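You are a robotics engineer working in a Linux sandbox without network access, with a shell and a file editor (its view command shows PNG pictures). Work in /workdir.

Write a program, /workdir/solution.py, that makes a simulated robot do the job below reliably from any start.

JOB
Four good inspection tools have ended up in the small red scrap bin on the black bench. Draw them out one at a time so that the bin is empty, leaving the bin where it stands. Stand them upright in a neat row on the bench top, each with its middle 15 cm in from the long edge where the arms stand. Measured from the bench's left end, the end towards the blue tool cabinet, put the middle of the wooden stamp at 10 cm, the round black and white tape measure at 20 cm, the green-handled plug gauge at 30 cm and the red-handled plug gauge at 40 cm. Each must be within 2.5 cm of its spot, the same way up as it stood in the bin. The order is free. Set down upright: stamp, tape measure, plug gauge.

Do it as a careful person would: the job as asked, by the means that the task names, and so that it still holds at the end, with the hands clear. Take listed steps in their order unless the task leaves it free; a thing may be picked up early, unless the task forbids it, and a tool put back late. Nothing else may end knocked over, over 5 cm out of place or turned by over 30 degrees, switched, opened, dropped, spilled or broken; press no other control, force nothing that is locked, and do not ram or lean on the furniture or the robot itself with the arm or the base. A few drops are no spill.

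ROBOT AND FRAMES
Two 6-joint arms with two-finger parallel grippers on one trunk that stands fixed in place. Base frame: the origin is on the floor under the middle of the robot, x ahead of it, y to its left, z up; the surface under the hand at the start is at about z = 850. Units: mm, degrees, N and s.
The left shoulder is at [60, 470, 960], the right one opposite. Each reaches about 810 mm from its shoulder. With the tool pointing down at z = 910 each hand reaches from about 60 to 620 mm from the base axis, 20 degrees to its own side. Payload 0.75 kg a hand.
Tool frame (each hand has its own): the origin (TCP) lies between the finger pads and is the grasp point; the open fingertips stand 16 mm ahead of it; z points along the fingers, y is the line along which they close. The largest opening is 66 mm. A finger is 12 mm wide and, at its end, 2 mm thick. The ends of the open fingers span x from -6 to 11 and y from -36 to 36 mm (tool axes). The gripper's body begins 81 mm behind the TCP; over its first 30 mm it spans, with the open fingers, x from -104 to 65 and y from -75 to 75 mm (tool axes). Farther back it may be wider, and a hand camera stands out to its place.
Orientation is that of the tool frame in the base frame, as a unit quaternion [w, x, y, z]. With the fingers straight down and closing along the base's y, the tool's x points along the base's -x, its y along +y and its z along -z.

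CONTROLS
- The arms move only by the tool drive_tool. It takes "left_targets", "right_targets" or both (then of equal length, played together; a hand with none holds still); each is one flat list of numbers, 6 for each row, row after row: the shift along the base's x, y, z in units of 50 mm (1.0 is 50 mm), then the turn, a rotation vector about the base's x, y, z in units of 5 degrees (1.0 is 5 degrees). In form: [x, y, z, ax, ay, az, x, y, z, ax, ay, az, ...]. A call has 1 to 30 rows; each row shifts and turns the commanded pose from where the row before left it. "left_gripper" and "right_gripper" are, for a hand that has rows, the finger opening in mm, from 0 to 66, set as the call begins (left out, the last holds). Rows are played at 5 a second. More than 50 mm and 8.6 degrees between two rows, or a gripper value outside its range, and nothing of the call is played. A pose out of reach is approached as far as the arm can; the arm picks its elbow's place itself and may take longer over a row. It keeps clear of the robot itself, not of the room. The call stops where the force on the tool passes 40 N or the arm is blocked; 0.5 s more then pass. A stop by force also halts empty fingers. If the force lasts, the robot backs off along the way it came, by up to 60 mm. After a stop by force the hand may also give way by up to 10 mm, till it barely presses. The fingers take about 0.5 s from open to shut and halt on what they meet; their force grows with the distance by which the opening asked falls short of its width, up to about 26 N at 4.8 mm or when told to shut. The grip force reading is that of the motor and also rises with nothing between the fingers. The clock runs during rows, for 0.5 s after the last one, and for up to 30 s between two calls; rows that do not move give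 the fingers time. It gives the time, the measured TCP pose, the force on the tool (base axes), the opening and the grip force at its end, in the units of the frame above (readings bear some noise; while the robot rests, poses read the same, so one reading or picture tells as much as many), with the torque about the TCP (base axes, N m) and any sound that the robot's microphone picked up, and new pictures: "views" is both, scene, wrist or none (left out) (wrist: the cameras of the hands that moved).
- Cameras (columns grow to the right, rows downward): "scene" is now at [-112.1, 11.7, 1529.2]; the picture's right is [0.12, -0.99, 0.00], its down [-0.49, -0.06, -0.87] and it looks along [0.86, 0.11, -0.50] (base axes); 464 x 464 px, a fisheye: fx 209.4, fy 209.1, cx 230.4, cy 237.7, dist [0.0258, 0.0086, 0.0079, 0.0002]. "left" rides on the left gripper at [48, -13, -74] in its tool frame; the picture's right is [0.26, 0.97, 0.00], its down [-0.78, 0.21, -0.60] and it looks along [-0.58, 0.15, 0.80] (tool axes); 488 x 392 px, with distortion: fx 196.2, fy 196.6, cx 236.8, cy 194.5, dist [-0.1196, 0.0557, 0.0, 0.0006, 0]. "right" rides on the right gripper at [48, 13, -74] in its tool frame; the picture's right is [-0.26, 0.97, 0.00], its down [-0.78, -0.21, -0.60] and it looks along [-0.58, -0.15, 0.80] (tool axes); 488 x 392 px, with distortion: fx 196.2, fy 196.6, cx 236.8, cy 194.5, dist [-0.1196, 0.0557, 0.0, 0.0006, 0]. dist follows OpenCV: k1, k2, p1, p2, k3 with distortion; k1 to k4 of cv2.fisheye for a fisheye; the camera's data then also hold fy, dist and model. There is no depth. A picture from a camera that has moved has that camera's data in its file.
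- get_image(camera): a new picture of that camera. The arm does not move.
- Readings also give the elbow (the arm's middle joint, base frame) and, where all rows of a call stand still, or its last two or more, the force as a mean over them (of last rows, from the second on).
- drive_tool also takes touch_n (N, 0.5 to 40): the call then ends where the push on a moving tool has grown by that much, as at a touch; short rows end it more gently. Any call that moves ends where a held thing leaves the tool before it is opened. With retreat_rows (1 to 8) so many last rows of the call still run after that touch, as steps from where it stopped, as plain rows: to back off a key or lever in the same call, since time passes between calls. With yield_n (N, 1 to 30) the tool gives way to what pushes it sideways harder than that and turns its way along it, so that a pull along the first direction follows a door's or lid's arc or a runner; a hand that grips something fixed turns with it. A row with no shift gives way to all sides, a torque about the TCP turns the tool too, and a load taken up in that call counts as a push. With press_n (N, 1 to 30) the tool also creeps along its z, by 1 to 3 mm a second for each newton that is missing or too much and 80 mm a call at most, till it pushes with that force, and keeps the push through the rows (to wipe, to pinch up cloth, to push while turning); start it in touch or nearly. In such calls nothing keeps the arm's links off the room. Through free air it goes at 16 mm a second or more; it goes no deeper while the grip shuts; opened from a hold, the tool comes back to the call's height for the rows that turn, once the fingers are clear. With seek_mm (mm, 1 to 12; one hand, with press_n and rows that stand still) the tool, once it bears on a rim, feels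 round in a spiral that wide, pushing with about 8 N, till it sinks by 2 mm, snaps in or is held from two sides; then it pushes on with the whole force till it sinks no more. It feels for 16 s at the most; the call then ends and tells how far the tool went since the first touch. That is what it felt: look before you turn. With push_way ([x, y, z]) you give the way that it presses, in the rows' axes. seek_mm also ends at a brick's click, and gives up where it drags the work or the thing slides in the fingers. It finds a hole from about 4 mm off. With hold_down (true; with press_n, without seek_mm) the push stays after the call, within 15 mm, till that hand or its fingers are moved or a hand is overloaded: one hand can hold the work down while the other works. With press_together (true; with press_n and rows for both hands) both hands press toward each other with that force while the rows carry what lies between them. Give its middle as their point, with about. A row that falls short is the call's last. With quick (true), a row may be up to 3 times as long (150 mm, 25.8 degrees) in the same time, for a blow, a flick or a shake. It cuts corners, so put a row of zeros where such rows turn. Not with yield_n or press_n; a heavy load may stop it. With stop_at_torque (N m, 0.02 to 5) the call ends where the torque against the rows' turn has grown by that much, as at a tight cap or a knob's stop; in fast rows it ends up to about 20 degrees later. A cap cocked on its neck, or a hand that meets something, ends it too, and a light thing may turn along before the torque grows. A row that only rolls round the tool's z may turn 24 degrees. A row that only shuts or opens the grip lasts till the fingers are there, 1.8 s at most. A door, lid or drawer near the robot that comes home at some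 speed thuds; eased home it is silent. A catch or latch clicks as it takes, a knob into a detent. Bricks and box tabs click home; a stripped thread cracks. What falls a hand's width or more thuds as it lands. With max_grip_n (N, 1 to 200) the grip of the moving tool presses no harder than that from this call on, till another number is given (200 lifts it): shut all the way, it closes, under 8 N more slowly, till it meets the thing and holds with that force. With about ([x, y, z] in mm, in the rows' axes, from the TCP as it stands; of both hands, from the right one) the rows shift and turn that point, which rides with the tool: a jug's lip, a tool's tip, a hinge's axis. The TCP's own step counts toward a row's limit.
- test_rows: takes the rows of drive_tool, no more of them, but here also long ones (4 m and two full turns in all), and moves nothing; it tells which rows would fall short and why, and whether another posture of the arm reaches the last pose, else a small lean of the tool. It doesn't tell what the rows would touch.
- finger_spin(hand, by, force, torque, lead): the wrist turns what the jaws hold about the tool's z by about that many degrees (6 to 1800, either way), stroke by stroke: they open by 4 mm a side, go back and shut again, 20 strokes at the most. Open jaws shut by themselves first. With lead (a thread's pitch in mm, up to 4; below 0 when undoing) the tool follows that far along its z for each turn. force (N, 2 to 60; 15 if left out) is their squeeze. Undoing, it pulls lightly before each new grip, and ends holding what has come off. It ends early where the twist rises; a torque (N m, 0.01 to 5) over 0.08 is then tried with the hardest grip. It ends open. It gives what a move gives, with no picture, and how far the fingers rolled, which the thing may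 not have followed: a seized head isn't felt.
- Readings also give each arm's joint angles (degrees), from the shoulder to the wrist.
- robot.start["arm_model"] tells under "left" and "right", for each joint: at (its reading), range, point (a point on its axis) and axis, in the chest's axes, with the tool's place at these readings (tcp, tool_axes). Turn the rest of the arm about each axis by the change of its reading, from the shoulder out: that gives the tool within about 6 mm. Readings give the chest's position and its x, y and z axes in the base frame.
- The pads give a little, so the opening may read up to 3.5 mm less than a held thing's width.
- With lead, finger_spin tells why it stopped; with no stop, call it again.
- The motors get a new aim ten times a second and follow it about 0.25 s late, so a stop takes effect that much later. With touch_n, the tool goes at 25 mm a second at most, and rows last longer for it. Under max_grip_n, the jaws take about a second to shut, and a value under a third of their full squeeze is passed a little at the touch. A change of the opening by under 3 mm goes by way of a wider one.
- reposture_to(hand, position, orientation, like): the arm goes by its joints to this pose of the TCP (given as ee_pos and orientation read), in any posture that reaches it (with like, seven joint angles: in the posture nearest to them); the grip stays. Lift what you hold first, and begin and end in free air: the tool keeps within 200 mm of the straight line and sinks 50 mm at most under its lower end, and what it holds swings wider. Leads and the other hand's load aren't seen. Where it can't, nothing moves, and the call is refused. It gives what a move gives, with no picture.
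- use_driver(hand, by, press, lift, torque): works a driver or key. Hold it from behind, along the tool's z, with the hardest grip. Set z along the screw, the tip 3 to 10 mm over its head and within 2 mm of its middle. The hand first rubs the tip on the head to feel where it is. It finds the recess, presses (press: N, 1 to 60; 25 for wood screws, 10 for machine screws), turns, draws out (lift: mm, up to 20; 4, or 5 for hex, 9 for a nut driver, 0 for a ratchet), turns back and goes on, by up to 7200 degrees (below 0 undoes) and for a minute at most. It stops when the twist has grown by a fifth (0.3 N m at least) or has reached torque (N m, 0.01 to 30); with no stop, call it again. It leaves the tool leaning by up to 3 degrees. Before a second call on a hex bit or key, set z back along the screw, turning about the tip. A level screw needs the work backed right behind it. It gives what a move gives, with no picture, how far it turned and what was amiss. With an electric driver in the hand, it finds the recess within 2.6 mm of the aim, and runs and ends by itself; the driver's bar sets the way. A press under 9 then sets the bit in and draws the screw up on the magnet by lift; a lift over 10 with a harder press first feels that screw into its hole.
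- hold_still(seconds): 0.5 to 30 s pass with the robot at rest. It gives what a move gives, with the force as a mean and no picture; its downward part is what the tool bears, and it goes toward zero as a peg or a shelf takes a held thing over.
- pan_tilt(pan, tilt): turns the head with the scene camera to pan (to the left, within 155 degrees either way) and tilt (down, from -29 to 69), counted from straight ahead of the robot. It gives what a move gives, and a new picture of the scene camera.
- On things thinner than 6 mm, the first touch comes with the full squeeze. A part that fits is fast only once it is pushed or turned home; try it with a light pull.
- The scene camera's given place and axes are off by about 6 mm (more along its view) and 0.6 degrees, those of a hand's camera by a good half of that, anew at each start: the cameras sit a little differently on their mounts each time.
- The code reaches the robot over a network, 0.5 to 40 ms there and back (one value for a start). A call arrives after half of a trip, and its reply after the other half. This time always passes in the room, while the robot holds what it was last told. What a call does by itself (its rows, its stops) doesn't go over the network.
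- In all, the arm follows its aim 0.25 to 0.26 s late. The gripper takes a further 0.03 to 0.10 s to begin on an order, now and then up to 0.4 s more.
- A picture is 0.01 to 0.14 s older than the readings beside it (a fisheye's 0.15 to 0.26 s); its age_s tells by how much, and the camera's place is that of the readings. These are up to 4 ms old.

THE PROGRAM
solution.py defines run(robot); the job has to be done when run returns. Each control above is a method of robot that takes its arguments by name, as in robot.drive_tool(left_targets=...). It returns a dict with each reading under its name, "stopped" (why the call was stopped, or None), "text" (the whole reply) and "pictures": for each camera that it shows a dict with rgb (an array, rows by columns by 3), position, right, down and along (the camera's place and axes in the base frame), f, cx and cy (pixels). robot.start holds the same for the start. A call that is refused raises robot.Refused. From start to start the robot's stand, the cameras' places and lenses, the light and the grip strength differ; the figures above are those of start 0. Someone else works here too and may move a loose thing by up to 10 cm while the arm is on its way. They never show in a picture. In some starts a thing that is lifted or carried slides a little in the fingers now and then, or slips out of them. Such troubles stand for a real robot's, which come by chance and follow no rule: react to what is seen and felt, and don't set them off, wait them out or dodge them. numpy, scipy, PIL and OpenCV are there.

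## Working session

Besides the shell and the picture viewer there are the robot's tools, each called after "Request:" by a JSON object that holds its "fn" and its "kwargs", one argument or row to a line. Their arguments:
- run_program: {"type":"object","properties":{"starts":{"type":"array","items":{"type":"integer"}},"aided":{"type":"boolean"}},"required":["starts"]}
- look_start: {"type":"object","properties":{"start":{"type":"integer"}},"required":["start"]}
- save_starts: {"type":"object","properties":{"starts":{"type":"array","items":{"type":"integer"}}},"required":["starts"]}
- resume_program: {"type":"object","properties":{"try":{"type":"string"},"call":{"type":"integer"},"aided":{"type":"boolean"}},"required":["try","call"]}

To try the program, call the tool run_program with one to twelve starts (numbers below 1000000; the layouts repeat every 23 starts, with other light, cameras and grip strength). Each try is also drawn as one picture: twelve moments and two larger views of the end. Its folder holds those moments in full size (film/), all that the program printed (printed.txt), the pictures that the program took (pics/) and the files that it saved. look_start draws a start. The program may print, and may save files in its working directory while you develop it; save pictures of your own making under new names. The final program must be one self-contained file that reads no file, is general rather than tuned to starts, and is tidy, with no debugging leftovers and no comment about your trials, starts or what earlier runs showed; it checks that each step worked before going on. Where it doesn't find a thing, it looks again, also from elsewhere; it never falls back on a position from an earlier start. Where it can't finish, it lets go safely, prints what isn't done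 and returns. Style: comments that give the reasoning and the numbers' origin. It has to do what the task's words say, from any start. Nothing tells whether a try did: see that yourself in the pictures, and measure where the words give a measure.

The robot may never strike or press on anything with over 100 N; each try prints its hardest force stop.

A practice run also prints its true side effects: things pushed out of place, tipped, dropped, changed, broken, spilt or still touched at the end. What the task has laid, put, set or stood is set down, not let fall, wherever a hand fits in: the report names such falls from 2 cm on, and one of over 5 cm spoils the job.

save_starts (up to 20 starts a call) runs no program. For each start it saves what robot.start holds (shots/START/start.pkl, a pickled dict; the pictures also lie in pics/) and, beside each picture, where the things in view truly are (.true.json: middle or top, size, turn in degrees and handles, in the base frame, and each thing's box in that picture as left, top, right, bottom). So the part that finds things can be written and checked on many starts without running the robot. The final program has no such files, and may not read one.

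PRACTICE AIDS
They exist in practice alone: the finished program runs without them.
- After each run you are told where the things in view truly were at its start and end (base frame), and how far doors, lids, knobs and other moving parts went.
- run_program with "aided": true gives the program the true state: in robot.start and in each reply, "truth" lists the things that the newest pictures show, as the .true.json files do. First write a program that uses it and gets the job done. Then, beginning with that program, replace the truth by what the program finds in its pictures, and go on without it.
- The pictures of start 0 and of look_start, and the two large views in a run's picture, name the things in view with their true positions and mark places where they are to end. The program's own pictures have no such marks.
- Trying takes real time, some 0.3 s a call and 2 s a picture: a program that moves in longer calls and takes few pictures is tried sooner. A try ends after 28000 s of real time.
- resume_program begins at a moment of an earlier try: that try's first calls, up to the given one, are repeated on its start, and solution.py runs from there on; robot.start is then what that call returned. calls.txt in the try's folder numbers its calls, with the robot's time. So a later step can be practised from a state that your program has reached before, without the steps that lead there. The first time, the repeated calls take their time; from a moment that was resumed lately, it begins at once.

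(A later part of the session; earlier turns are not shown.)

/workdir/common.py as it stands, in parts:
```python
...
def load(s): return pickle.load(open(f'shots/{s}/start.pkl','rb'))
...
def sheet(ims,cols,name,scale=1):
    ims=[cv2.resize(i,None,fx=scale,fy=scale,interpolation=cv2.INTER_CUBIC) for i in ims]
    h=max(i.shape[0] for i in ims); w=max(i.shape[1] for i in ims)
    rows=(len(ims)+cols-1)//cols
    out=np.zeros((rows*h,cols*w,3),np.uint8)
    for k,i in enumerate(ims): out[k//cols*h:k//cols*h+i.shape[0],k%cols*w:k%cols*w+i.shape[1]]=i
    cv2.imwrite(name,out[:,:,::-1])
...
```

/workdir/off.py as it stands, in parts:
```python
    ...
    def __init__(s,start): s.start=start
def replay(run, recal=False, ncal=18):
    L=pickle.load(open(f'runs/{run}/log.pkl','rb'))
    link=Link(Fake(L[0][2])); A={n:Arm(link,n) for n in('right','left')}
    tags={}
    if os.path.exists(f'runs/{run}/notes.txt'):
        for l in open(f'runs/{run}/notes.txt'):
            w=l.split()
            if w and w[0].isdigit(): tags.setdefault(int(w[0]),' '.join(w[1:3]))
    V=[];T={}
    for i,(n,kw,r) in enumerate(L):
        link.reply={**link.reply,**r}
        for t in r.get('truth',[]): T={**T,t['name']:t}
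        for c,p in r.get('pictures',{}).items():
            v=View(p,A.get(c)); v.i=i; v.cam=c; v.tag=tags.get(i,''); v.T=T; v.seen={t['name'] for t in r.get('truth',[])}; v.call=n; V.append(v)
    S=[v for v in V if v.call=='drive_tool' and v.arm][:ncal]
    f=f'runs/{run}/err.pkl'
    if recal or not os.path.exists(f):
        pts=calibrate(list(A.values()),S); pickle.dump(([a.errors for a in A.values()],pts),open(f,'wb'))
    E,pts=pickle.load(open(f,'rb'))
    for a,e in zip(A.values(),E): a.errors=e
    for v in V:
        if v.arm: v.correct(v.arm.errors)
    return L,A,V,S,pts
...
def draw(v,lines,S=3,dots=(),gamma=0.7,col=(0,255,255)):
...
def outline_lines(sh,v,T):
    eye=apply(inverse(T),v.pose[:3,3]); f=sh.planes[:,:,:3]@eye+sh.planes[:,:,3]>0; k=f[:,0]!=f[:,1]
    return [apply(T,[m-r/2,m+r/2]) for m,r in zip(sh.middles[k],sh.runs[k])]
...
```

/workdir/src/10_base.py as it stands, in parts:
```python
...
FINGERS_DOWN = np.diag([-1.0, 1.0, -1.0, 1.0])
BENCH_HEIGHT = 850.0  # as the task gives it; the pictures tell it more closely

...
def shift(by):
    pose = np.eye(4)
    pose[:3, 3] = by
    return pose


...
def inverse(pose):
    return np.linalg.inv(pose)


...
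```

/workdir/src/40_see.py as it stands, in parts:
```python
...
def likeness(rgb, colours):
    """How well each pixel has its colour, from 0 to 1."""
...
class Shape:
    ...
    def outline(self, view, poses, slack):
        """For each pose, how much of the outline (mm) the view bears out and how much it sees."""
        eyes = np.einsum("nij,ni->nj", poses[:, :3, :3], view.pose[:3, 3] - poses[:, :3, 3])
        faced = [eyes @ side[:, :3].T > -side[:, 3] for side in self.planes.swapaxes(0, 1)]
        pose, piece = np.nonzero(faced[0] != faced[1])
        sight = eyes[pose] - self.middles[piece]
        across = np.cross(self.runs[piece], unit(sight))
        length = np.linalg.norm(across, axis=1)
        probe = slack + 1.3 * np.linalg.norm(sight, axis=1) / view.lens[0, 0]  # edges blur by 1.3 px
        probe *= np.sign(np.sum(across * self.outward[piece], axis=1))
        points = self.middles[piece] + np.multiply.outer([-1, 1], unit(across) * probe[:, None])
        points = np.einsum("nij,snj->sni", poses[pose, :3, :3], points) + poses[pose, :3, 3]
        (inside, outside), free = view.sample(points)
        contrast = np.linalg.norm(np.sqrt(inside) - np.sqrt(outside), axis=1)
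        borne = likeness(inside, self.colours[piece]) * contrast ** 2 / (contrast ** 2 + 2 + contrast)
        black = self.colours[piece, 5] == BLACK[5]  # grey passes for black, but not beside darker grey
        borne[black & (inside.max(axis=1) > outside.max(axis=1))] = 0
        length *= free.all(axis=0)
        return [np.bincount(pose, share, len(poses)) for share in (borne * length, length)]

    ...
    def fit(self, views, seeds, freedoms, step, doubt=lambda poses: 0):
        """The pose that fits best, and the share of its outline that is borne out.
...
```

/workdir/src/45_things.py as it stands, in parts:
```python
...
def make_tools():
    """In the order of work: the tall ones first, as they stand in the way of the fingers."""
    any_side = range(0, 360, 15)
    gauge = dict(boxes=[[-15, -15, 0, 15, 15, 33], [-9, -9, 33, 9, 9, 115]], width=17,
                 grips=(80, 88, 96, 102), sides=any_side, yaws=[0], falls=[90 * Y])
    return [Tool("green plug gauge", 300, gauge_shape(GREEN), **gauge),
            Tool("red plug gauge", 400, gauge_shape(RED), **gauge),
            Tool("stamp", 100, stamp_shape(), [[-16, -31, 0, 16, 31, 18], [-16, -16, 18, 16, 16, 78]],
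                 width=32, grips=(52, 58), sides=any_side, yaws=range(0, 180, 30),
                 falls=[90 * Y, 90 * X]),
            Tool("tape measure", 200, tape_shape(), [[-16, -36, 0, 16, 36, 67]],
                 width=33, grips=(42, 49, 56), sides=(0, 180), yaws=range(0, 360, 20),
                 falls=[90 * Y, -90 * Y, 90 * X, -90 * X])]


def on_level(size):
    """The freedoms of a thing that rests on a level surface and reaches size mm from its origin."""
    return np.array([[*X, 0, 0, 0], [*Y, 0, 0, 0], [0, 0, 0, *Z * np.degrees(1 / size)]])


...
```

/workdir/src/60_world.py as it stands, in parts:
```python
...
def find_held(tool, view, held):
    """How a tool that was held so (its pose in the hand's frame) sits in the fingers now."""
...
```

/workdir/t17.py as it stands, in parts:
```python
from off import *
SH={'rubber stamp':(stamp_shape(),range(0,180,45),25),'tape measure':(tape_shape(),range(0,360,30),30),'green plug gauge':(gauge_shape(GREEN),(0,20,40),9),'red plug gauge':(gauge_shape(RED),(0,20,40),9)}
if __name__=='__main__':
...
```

```bash
cd /workdir && wc -l src/*; for s in 13 14 15; do echo == $s; grep -v '^ ' runs/009_start$s/notes.txt | cut -c1-170 | grep -v route; done
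```

```text
   87 src/10_base.py
  153 src/20_arm.py
  161 src/30_view.py
   92 src/40_see.py
   55 src/42_bench.py
   92 src/45_things.py
  119 src/50_plan.py
   99 src/60_world.py
  252 src/70_job.py
 1110 total
== 13
45 bin [ 324.  -177.3] -0.5 0.39
45 bench [205.2 397.2 851.1] -0.6
45 found green [ 384.2 -144.8  855.1] 13 0 0.32
45 found red p [ 383.5 -204.6  855.1] -6 0 0.38
45 found stamp [ 248.7 -173.3  855.1] -1 0 0.58
45 found tape  [ 313.3 -174.4  855.1] -1 0 0.41
45 plan green right 40 [ 384.2 -144.8  957.1   57.7   25. ] 12 [352.1  95.6 953.1  59.4  25. ]
48 found green [ 385.3 -144.   855.1] -16 0 0.32
51 found green [ 385.7 -143.   855.1] -20 0 0.34
56 held green [  0.9   4.3 -37.7] [-0.7  0.5 -2.9] 0.46
56 Traceback (most recent call last):
<run_path>.Trouble: as it sits in the fingers, it cannot be set down there

56 cpu 54.302147849
== 14
45 bin [ 380.6 -169.4] 0.0 0.43
45 bench [252.7 402.2 848.8] 0.03
45 found green [ 442.3 -138.9  852.8] -6 0 0.29
45 found red p [ 443.  -198.5  852.8] 13 0 0.52
45 found stamp [ 306.3 -169.4  852.8] 1 0 0.53
45 found tape  [ 371.8 -170.3  852.8] 0 0 0.46
45 plan green right 31 [ 442.3 -138.9  954.8   54.3   20. ] 11 [307.9   2.2 950.8  60.   20. ]
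48 found green [ 442.3 -139.   852.8] 10 0 0.24
48 Traceback (most recent call last):
<run_path>.Trouble: it is not where it was

48 cpu 52.844559541
== 15
45 bin [ 327.3 -176.4] -1.0 0.45
45 bench [210.  395.4 849.8] -0.8
45 found green [ 389.3 -147.9  853.8] 8 0 0.36
45 found red p [ 388.6 -207.1  853.8] 2 0 0.41
45 found stamp [ 253.2 -175.6  853.8] -1 0 0.54
45 found tape  [ 318.4 -177.1  853.8] 0 0 0.42
45 plan green right 43 [ 389.3 -147.9  955.8   67.7   30. ] 10 [355.8  93.4 951.8  59.2  30. ]
48 found green [ 389.  -147.7  853.8] 8 0 0.32
51 found green [ 391.8 -144.2  853.8] -24 0 0.33
58 held green [-1.4 -1.3 -6.2] [-0.   0.1  0. ] 0.4
60 held green [-0.8  1.5 -9.6] [ 1.2 -0.6 -0. ] 0.38
69 down green -8.1 0.0 14.8
73 found green [353.3  89.1 849.8] -4 0 0.34
73 plan red p right 21 [ 388.6 -207.1  941.8  -42.6   20. ] 11 [354.4  -6.6 937.8  59.2  20. ]
76 found red p [ 388.5 -207.2  853.8] 7 0 0.57
79 found red p [ 388.4 -207.5  853.8] -12 0 0.47
88 held red p [-0.8  0.5 -1.2] [1.7 1.5 2.1] 0.54
90 held red p [ 0.7  3.6 -4.7] [-0.1 -0.  -2.8] 0.56
100 down red p 0.5 5.5 16.0
105 found red p [353.3  -2.9 849.8] 5 0 0.52
105 plan stamp right 6 [ 253.2 -175.6  905.8   -0.8    0. ] 10 [259.3 -15.3 901.8  89.2   0. ]
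108 found stamp [ 253.3 -174.9  853.8] -2 0 0.54
113 found stamp [ 253.9 -175.5  853.8] 0 0 0.48
121 held stamp [ 1.7 -1.7  0.3] [-0.1 -0.8 -1.1] 0.36
123 held stamp [ 3.3  0.8 -5.2] [-5.3  0.1 -2.6] 0.29
131 down stamp -1.5 5.6 24.6
136 found stamp [260.8 -14.7 849.8] 88 0 0.53
136 plan stamp left 5 [260.8 -14.7 901.8 -77.4   5. ] 15 [358.6 293.4 901.8  14.2   5. ]
140 found stamp [261.6 -12.9 849.8] 86 0 0.56
143 found stamp [262.2 -12.2 849.8] 87 0 0.48
150 held stamp [ 0.5  2.2 -2.6] [4.6 1.1 0.5] 0.41
152 held stamp [-1.7 -2.  -1.3] [-0.6  2.5 -0.2] 0.4
160 down stamp 1.0 5.0 25.2
165 found stamp [360.9 292.3 849.8] -1 0 0.59
165 plan tape  right 16 [ 318.4 -177.1  909.8   89.6    0. ] 12 [259.3 -15.3 905.8  89.2   0. ]
169 found tape  [ 318.4 -177.3  853.8] -1 0 0.53
173 found tape  [ 317.6 -176.9  853.8] 0 0 0.43
179 held tape  [-1.9 -0.3  0.3] [ 0.7 -0.  -0.7] 0.29
181 held tape  [-1.3  1.6 -0. ] [ 2.1  0.  -1.4] 0.25
192 down tape  0.2 4.2 31.6
197 found tape  [258.1 -14.  849.8] -1 0 0.52
197 plan tape  left 9 [258.1 -14.  891.8 -90.8  10. ] 11 [357.2 193.4 891.8 -90.8  10. ]
201 found tape  [259.2 -14.4 849.8] -1 0 0.51
204 found tape  [224.6 -10.2 849.8] -1 0 0.41
204 plan tape  left 8 [224.6 -10.2 891.8 -90.8  10. ] 15 [357.2 193.4 891.8 -90.8  10. ]
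209 found tape  [259.1 -14.6 849.8] 1 0 0.43
209 plan tape  left 11 [259.1 -14.6 891.8 -89.4  10. ] 10 [357.2 193.4 891.8 -90.8  10. ]
212 found tape  [259.5 -14.7 849.8] -3 0 0.53
216 found tape  [259.  -14.5 849.8] -2 0 0.4
224 held tape  [ -0.7   2.1 -15.1] [ 2.9  0.  -2.4] 0.31
226 !! stopped in row 4 (left hand): the held thing left the tool; the commanded pose is now the measured one {'stopped in row 4 (left hand)': 'the held thing left the to
226 Traceback (most recent call last):
<run_path>.Trouble: the left arm was stopped: stopped in row 4 (left hand): the held thing left the tool; the commanded pose is now the measured one

226 cpu 90.576708349
```

```bash
cd /workdir && cat > show.py <<'E'
from common import *
import sys
ims=[]
for a in sys.argv[2:]:
    run,idx=a.split(':'); L=pickle.load(open(f'runs/{run}/log.pkl','rb'))
    for i in map(int,idx.split(',')):
        for c,p in L[i][2]['pictures'].items():
            im=(255*(p['rgb']/255)**0.8).astype(np.uint8)[:330,70:420].copy(); cv2.putText(im,f'{run[4:]} {i} {c}',(5,15),0,0.5,(255,255,0),1); ims.append(im)
sheet(ims,int(sys.argv[1]),'v/a.png')
E
cat > calls.py <<'E'
from common import *
import sys
L=pickle.load(open(f'runs/{sys.argv[1]}/log.pkl','rb'))
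for i in range(int(sys.argv[2]),min(len(L),int(sys.argv[3])+1)):
    n,kw,r=L[i]; h='left' if 'left_targets' in kw else 'right'
    if n!='drive_tool': print(i,n); continue
    t=np.reshape(kw[h+'_targets'],(-1,6))
    tr=[(x['centre'],x['tilt']) for x in r.get('truth',[]) if len(sys.argv)>4 and sys.argv[4] in x['name'] and r['pictures']]
    print(i,r['time_s'],h[0],len(t),(t[:,:3].sum(0)*50).round(),kw.get(h+'_gripper',''),r[h+'_ee_pos'],r[h+'_finger_gap'],r[h+'_grasp_force'],r[h+'_wrist_force'],*tr,r['stopped'] or '')
E
python3 show.py 4 009_start13:51,56 009_start14:48 009_start15:201,204,209,216,224; python3 calls.py 009_start13 48 56 green;  python3 calls.py 009_start15 216 226 tape; python3 -c "
import pickle;print(pickle.load(open('runs/009_start15/log.pkl','rb'))[-1][2]['text'])" | grep -v -e angles -e elbow -e chest -e right_
```

```text
48 98.8 r 1 [0. 0. 0.]  [384.5, -139.8, 1029.5] 33.0 0.1 [-8.8, -9.0, -3.5] ([390.0, -140.0, 911.0], 0) 
49 99.8 r 1 [ 2.  4. -8.]  [387.8, -133.8, 1027.2] 33.0 0.1 [2.0, 0.5, 6.8] 
50 100.9 r 3 [ -1.  -1. -34.]  [387.6, -135.3, 993.1] 33.0 0.1 [1.7, 0.4, 7.4] 
51 101.6 r 1 [0. 0. 0.]  [387.6, -135.3, 992.3] 33.0 0.0 [1.6, 1.5, 8.0] ([390.0, -140.0, 911.0], 0) 
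52 103.0 r 3 [ -1.   1. -34.]  [386.5, -133.3, 958.8] 33.0 0.0 [1.8, 1.4, 6.5] 
53 104.5 r 4 [0. 0. 0.] 0.0 [386.7, -132.6, 958.8] 17.2 32.9 [-1.1, -3.0, 4.0] 
54 107.8 r 14 [  0.   0. 156.]  [387.5, -130.0, 1093.0] 15.0 33.1 [-0.5, -1.8, -10.8] 
55 108.7 r 2 [ 1. -2. 21.]  [387.6, -129.8, 1109.6] 15.0 33.3 [1.2, 2.2, -10.1] 
56 109.4 r 1 [0. 0. 0.]  [387.7, -130.0, 1110.3] 15.0 33.3 [2.6, 3.4, -9.6] ([388.0, -139.0, 1038.0], 3) 
216 346.9 l 1 [0. 0. 0.]  [264.8, -4.3, 941.9] 62.2 0.0 [0.4, -1.6, 6.8] ([258.0, -8.0, 883.0], 1) 
217 350.2 l 5 [ -2.  -1. -50.]  [264.6, -2.9, 892.9] 62.2 0.1 [1.9, -4.1, 6.5] 
218 350.9 l 1 [-2. -2.  0.]  [262.8, -2.4, 886.8] 62.2 0.1 [-7.6, 19.9, -1.7] 
219 351.6 l 1 [-0. -3.  5.]  [262.1, -4.2, 888.4] 62.2 0.1 [-7.2, 16.8, -3.3] 
220 352.3 l 1 [ 1. -1.  4.]  [262.0, -6.8, 891.0] 62.2 0.2 [-6.3, 17.1, -3.2] 
221 354.0 l 4 [0. 0. 0.] 0.0 [261.8, -7.1, 891.3] 31.6 33.1 [-0.8, 0.5, 1.9] 
222 355.1 l 3 [ 0.  0. 35.]  [260.6, -6.1, 907.2] 31.6 33.3 [-1.4, 1.5, -12.3] 
223 356.1 l 2 [ 1. -1. 19.]  [262.3, -6.9, 921.9] 31.6 33.7 [0.2, 0.1, -12.3] 
224 356.8 l 1 [0. 0. 0.]  [262.7, -7.1, 922.6] 31.6 33.1 [0.2, 0.1, -12.3] ([258.0, -9.0, 899.0], 1) 
225 359.1 l 2 [ 0.  0. 23.]  [263.3, -9.3, 949.7] 32.8 0.0 [-1.0, 1.7, -8.6] 
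226 360.3 l 30 [ 90. 214. -31.]  [260.1, 6.5, 941.9] 0.0 25.6 [-7.8, 20.3, -4.2] stopped in row 4 (left hand): the held thing left the tool; the commanded pose is now the measured one
time_s: 360.3
left_ee_pos: [260.1, 6.5, 941.9]
left_orientation: [0.034, 0.729, 0.683, -0.033]
left_wrist_force: [-7.8, 20.3, -4.2]
left_wrist_torque: [-0.41, -0.08, 0.03]
left_finger_gap: 0.0
left_grasp_force: 25.6
left joints allow a turn about the tool's z of: [140.0, -200.0]
head pan, tilt: [-2.9, 68.8]
stopped in row 4 (left hand): the held thing left the tool; the commanded pose is now the measured one
```

View /workdir/v/a.png

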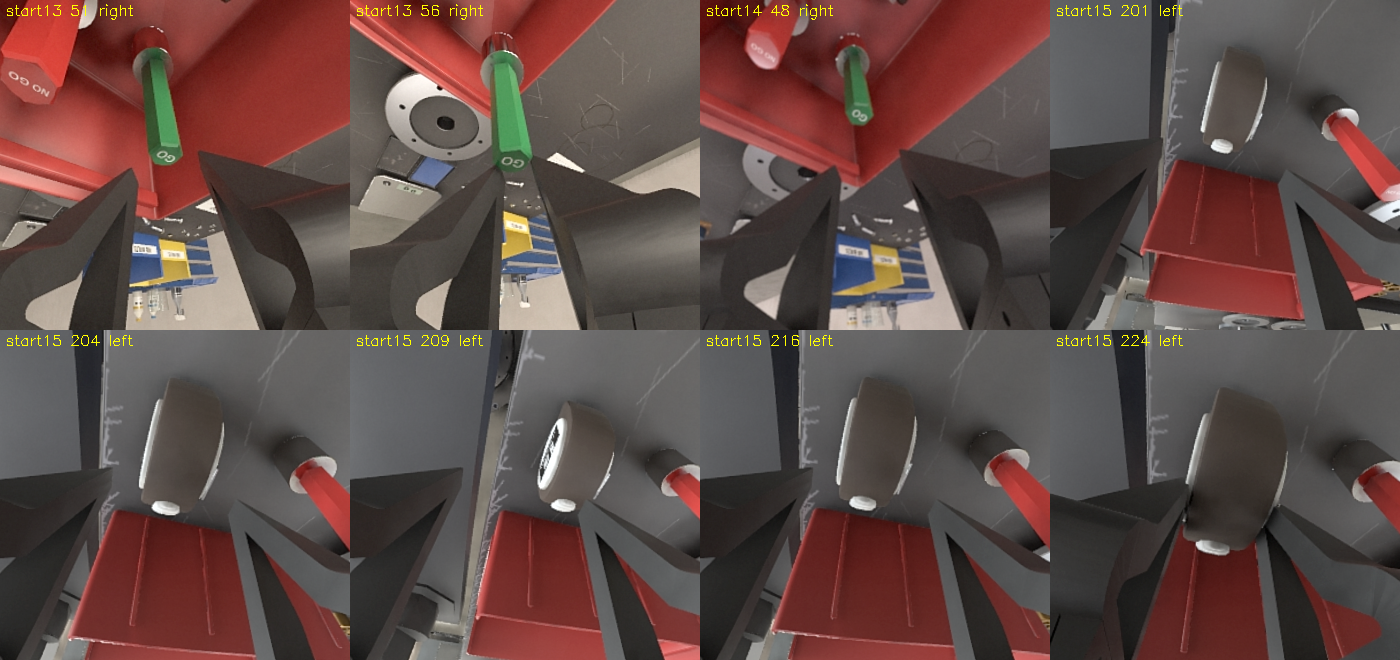

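```bash
cd /workdir && sed -i 's/def replay(run, recal=False, ncal=18):/def replay(run, recal=False):\n    ncal=18 if run<"009" else 22/' off.py && python3 - <<'E'
s=open('src/40_see.py').read()
s=s.replace("""        borne = likeness(inside, self.colours[piece])""","""        unblurred = np.maximum(1.25 * inside - 0.25 * outside, 0)
        borne = likeness(unblurred, self.colours[piece])""")
open('src/40_see.py','w').write(s)
E
cat > t26.py <<'E'
from off import *
ims=[]
TN={'green plug gauge':0,'red plug gauge':1,'rubber stamp':2,'tape measure':3}
for run,name,P,i0,ish,ii in(('009_start13','green plug gauge',[385.7,-143,855.1],51,53,[56]),('009_start15','green plug gauge',[391.8,-144.2,853.8],51,None,[58,60]),('009_start14','green plug gauge',[442.3,-139,852.8],48,None,[])):
    L,A,V,S,pts=replay(run); tool=make_tools()[TN[name]]; W={v.i:v for v in V}
    v=W[i0]; P,q=tool.shape.fit([v],[shift(P)],on_level(35),6); print(P[:3,3],q)
    ims.append(draw(v,outline_lines(tool.shape,v,P),3)[50:750,520:850])
    if not ii: continue
    ish=[i for i in range(i0,ii[0]) if L[i][1].get('right_gripper')==0][0]
    a=A['right']; a.link.reply=L[ish][2]; held=inverse(a.pose)@P
    for i in ii:
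        v=W[i]; h=find_held(tool,v,held)
        im=draw(v,outline_lines(tool.shape,v,v.hand@h),3); ims.append(im[50:750,520:850])
sheet(ims,6,'v/a.png',0.9)
E
python3 t26.py
```

```text
[ 385.5 -143.3  855.1] 0.42636045932139427
held green [  0.1   2.6 -23.4] [ 4.4 -3.  -1.5] 0.43
[ 389.5 -147.6  853.8] 0.44946837586290683
held green [-0.1 -0.1 -1.3] [ 0.5 -0.2  4.3] 0.42
held green [ 0.5  2.8 -7.5] [0.1 0.1 0.8] 0.38
[ 442.2 -138.5  852.8] 0.3168512935479675
```

View /workdir/v/a.png

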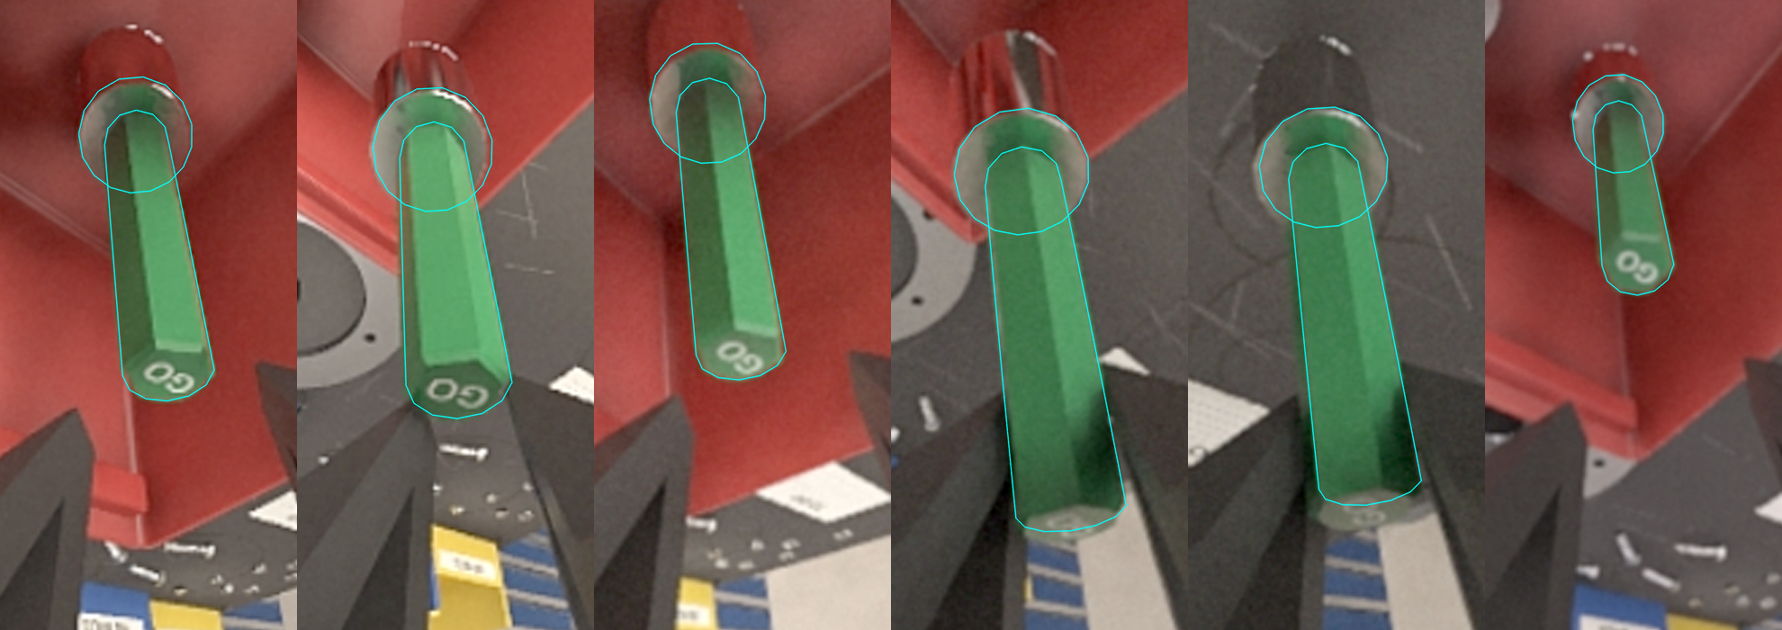

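```bash
cd /workdir; ls; wc -l src/*.py; cat src/10_base.py src/20_arm.py
```

```text
build.sh
cal.py
calls.py
common.py
head.py
off.py
pics
proto_job.py
recorder.py
runs
sfm.py
shots
show.py
solution.py
src
start0
t1.py
t10.py
t11.py
t12.py
t13.py
t14.py
t15.py
t16.py
t17.py
t18.py
t19.py
t2.py
t20.py
t21.py
t21b.py
t22.py
t22b.py
t23.py
t24.py
t25.py
t26.py
t3.py
t4.py
t5.py
t6.py
t7.py
t8.py
t9.py
v
   87 src/10_base.py
  153 src/20_arm.py
  161 src/30_view.py
   93 src/40_see.py
   55 src/42_bench.py
   92 src/45_things.py
  119 src/50_plan.py
   99 src/60_world.py
  252 src/70_job.py
 1111 total
import functools
import itertools

import cv2
import numpy as np
from scipy.ndimage import maximum_filter1d
from scipy.spatial import ConvexHull
from scipy.spatial.transform import Rotation

# ---------------------------------------------------------------------------------------------
# Geometry. A pose is a 4 x 4 matrix in the base frame; lengths are in mm, angles in degrees.
# ---------------------------------------------------------------------------------------------

X, Y, Z = np.eye(3)
FINGERS_DOWN = np.diag([-1.0, 1.0, -1.0, 1.0])
BENCH_HEIGHT = 850.0  # as the task gives it; the pictures tell it more closely


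def unit(v):
    return v / np.maximum(np.linalg.norm(v, axis=-1, keepdims=True), 1e-9)


def shift(by):
    pose = np.eye(4)
    pose[:3, 3] = by
    return pose


def turn(by, about=(0, 0, 0)):
    """The turn by a rotation vector about a point."""
    pose = np.eye(4)
    pose[:3, :3] = cv2.Rodrigues(np.radians(np.asarray(by, float)))[0]
    pose[:3, 3] = about - pose[:3, :3] @ about
    return pose


def inverse(pose):
    return np.linalg.inv(pose)


def apply(pose, points):
    return np.asarray(points, float) @ pose[:3, :3].T + pose[:3, 3]


def difference(start, end):
    """The shift and the rotation vector (base axes) that lead from one pose to another."""
    rotation = Rotation.from_matrix(end[:3, :3] @ start[:3, :3].T)
    return end[:3, 3] - start[:3, 3], np.degrees(rotation.as_rotvec())


def moved(pose, by, turned=(0, 0, 0)):
    return shift(by) @ turn(turned, pose[:3, 3]) @ pose


def between(start, end, step_mm, step_deg):
    """Poses on the straight way from start (left out) to end, at most one step apart."""
    way, angle = difference(start, end)
    count = int(max(np.linalg.norm(way) / step_mm, np.linalg.norm(angle) / step_deg)) + 1
    return [moved(start, way * k / count, angle * k / count) for k in range(1, count + 1)]


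def standing(place, yaw=0.0):
    return shift(place) @ turn(Z * yaw)


def hand_pose(stance):
    """The pose for x, y, z, yaw, lean: fingers down, the hand camera facing the compass way yaw,
    the fingertips swung that way by lean. The line along which the fingers close stays level."""
    return standing(stance[:3], stance[3]) @ turn(-Y * stance[4]) @ FINGERS_DOWN


def heading(v):
    return np.degrees(np.arctan2(v[1], v[0]))


def angle_between(a, b):
    return np.degrees(np.arccos(np.clip(unit(a) @ unit(b), -1, 1)))


def wrap(angle, period=360):
    return (angle + period / 2) % period - period / 2


def grid(*axes):
    return np.array(list(itertools.product(*axes)), float)


# ---------------------------------------------------------------------------------------------
# The arms
# ---------------------------------------------------------------------------------------------


class Trouble(Exception):
    """A step has not worked; the message says which."""


class Link:
    """The robot together with its latest readings."""

    def __init__(self, robot):
        self.robot, self.reply = robot, robot.start

    def call(self, control, **arguments):
        try:
            self.reply = {**self.reply, **getattr(self.robot, control)(**arguments)}
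        except self.robot.Refused as refusal:
            raise Trouble(f"{control} was refused: {refusal}") from refusal
        return self.reply


class Arm:
    """One arm, driven in true poses: its readings are corrected by the errors found for it."""

    # The errors, with their usual sizes: the zero of each joint (degrees), the sag of each joint
    # (degrees for 100 mm of lever of the hand's weight), the camera's shift and its turn.
    ERROR_SIZES = np.array([1.2, 0.5, 0.4, 2.5, 2.5, 2.5, 0.001, 0.04, 0.1, 0.15, 0.15, 0.001,
                            3.5, 3.5, 3.5, 0.3, 0.3, 0.3])
    # Shoulder to wrist is 606 mm stretched; near that, friction reads as nearly 40 N of force.
    SPAN = 592.0

    def __init__(self, link, name):
        self.link, self.name = link, name
        self.side = 1 if name == "left" else -1
        model = link.reply["arm_model"][name]
        shoulder, elbow, wrist = (np.array(model["point"][k]) for k in (1, 3, 5))
        self.shoulder = shoulder + np.round(link.reply["chest position"])
        self.upper, self.fore = np.linalg.norm([elbow - shoulder, wrist - elbow], axis=1)
        self.hand = np.linalg.norm(model["tcp"] - wrist)
        self.errors = np.zeros(len(self.ERROR_SIZES))
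        self.command = self.reading

    @property
    def reading(self):
        pose = shift(self.link.reply[self.name + "_ee_pos"])
        quaternion = self.link.reply[self.name + "_orientation"]
        pose[:3, :3] = Rotation.from_quat(np.roll(quaternion, -1)).as_matrix()
        return pose

    @property
    def pose(self):
        return self.correction(self.joints(self.reading), self.errors) @ self.reading

    @property
    def gap(self):
        return self.link.reply[self.name + "_finger_gap"]

    def bend(self, pose):
        """Where elbow and wrist are for a pose, with the elbow up, and the elbow's axis."""
        wrist = pose[:3, 3] - self.hand * pose[:3, 2]
        out = wrist - self.shoulder
        span = min(np.linalg.norm(out), self.upper + self.fore - 0.1)
        along = (span ** 2 + self.upper ** 2 - self.fore ** 2) / (2 * span)
        out = unit(out)
        up = unit(Z - out[2] * out)
        elbow = self.shoulder + along * out + np.sqrt(max(self.upper ** 2 - along ** 2, 0)) * up
        return elbow, wrist, unit(np.array([-out[1], out[0], 0]))

    def spare_reach(self, pose):
        """How far inside the arm's limits a pose is (mm; a degree at the wrist counts as 4). The
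        wrist bends up to 126 degrees; when it is nearly straight, its two rolls whip round."""
        elbow, wrist, level = self.bend(pose)
        bent = angle_between(wrist - elbow, pose[:3, 2])
        hinge = np.cross(wrist - elbow, pose[:3, 2])
        degrees = min(122 - bent, bent - 20, 80 - angle_between(hinge, level),
                      165 - angle_between(hinge, pose[:3, 1]))
        return min(self.SPAN - np.linalg.norm(wrist - self.shoulder), 4 * degrees)

    def stance(self, pose):
        """The five numbers of hand_pose, with a yaw that the wrist reaches without winding up."""
        out = heading(pose[:3, 3] - self.shoulder)
        lean = np.arctan2(pose[:3, 2] @ unit(np.cross(pose[:3, 1], Z)), -pose[2, 2])
        return np.array([*pose[:3, 3], out + wrap(heading(pose[:3, 1]) - 90 - out), np.degrees(lean)])

    def joints(self, pose):
        """Each joint's axis, a point on it, and the lever of the hand's weight about it."""
        elbow, wrist, level = self.bend(pose)
        forearm, fingers = unit(wrist - elbow), pose[:3, 2]
        axes = np.array([Z, level, level, forearm, unit(np.cross(forearm, fingers)), fingers])
        points = np.array([self.shoulder, self.shoulder, elbow, wrist, wrist, wrist])
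        weight = apply(pose, [-10, 0, -110])  # the middle of the gripper's body
        return axes, points, np.sum(np.cross(weight - points, -Z) * axes, axis=1) / 100

    @staticmethod
    def correction(joints, errors):
        """The motion that takes the hand from where it is read to where it truly is."""
        axes, points, levers = joints
        motion = np.eye(4)
        for axis, point, angle in zip(axes, points, errors[:6] + errors[6:12] * levers):
            motion = motion @ turn(axis * angle, point)
        return motion

    def reading_for(self, pose):
        return inverse(self.correction(self.joints(pose), self.errors)) @ pose

    def drive(self, commands, **options):
        """Plays one row for each commanded pose."""
        for first in range(0, len(commands), 30):
            rows = []
            for command in commands[first:first + 30]:
                way, angle = difference(self.command, command)
                rows += [round(float(number), 5) for number in (*way / 50, *angle / 5)]
                self.command = command
            reply = self.link.call("drive_tool", **{self.name + "_targets": rows}, **options)
            if reply["stopped"] or "out of reach" in reply["text"]:
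                self.command = self.reading  # the robot has cut its command back to about here
            if reply["stopped"]:
                raise Trouble(f"the {self.name} arm was stopped: {reply['stopped']}")

    def follow(self, stances, step):
        """Goes through true stances in straight lines, step mm a row at most."""
        commands = [self.command]
        for stance in stances:
            commands += between(commands[-1], self.reading_for(hand_pose(stance)), step, 8.0)
        self.drive(commands[1:])

    def nudge(self, by, turned=(0, 0, 0)):
        """Moves on from where the hand is, keeping the lag between command and hand."""
        self.drive(between(self.command, moved(self.command, by, turned), 12.0, 3.0))

    def settle(self, stance, across=1.5, upward=2.5, tries=5):
        """Goes straight to a stance and takes out the lag that friction leaves."""
        for _ in range(tries):
            way, angle = difference(self.pose, hand_pose(stance))
            level = abs(way[2]) < upward
            if level and np.linalg.norm(way[:2]) < across and np.linalg.norm(angle) < 2.0:
                return
            # Friction holds the hand 10 mm above its command at most.
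            if way[2] < 0 and self.reading[2, 3] - self.command[2, 3] > 20:
                raise Trouble(f"the {self.name} hand has come down on something")
            self.nudge(way * [0.9, 0.9, not level], 0.7 * angle)

    def set_gap(self, gap):
        self.drive([self.command] * 4, **{self.name + "_gripper": float(min(gap, 66))})

    def look(self):
        # A picture is older than the readings beside it, so the arm rests a moment for it.
        self.drive([self.command], views="wrist")
        return View(self.link.reply["pictures"][self.name], self)
```

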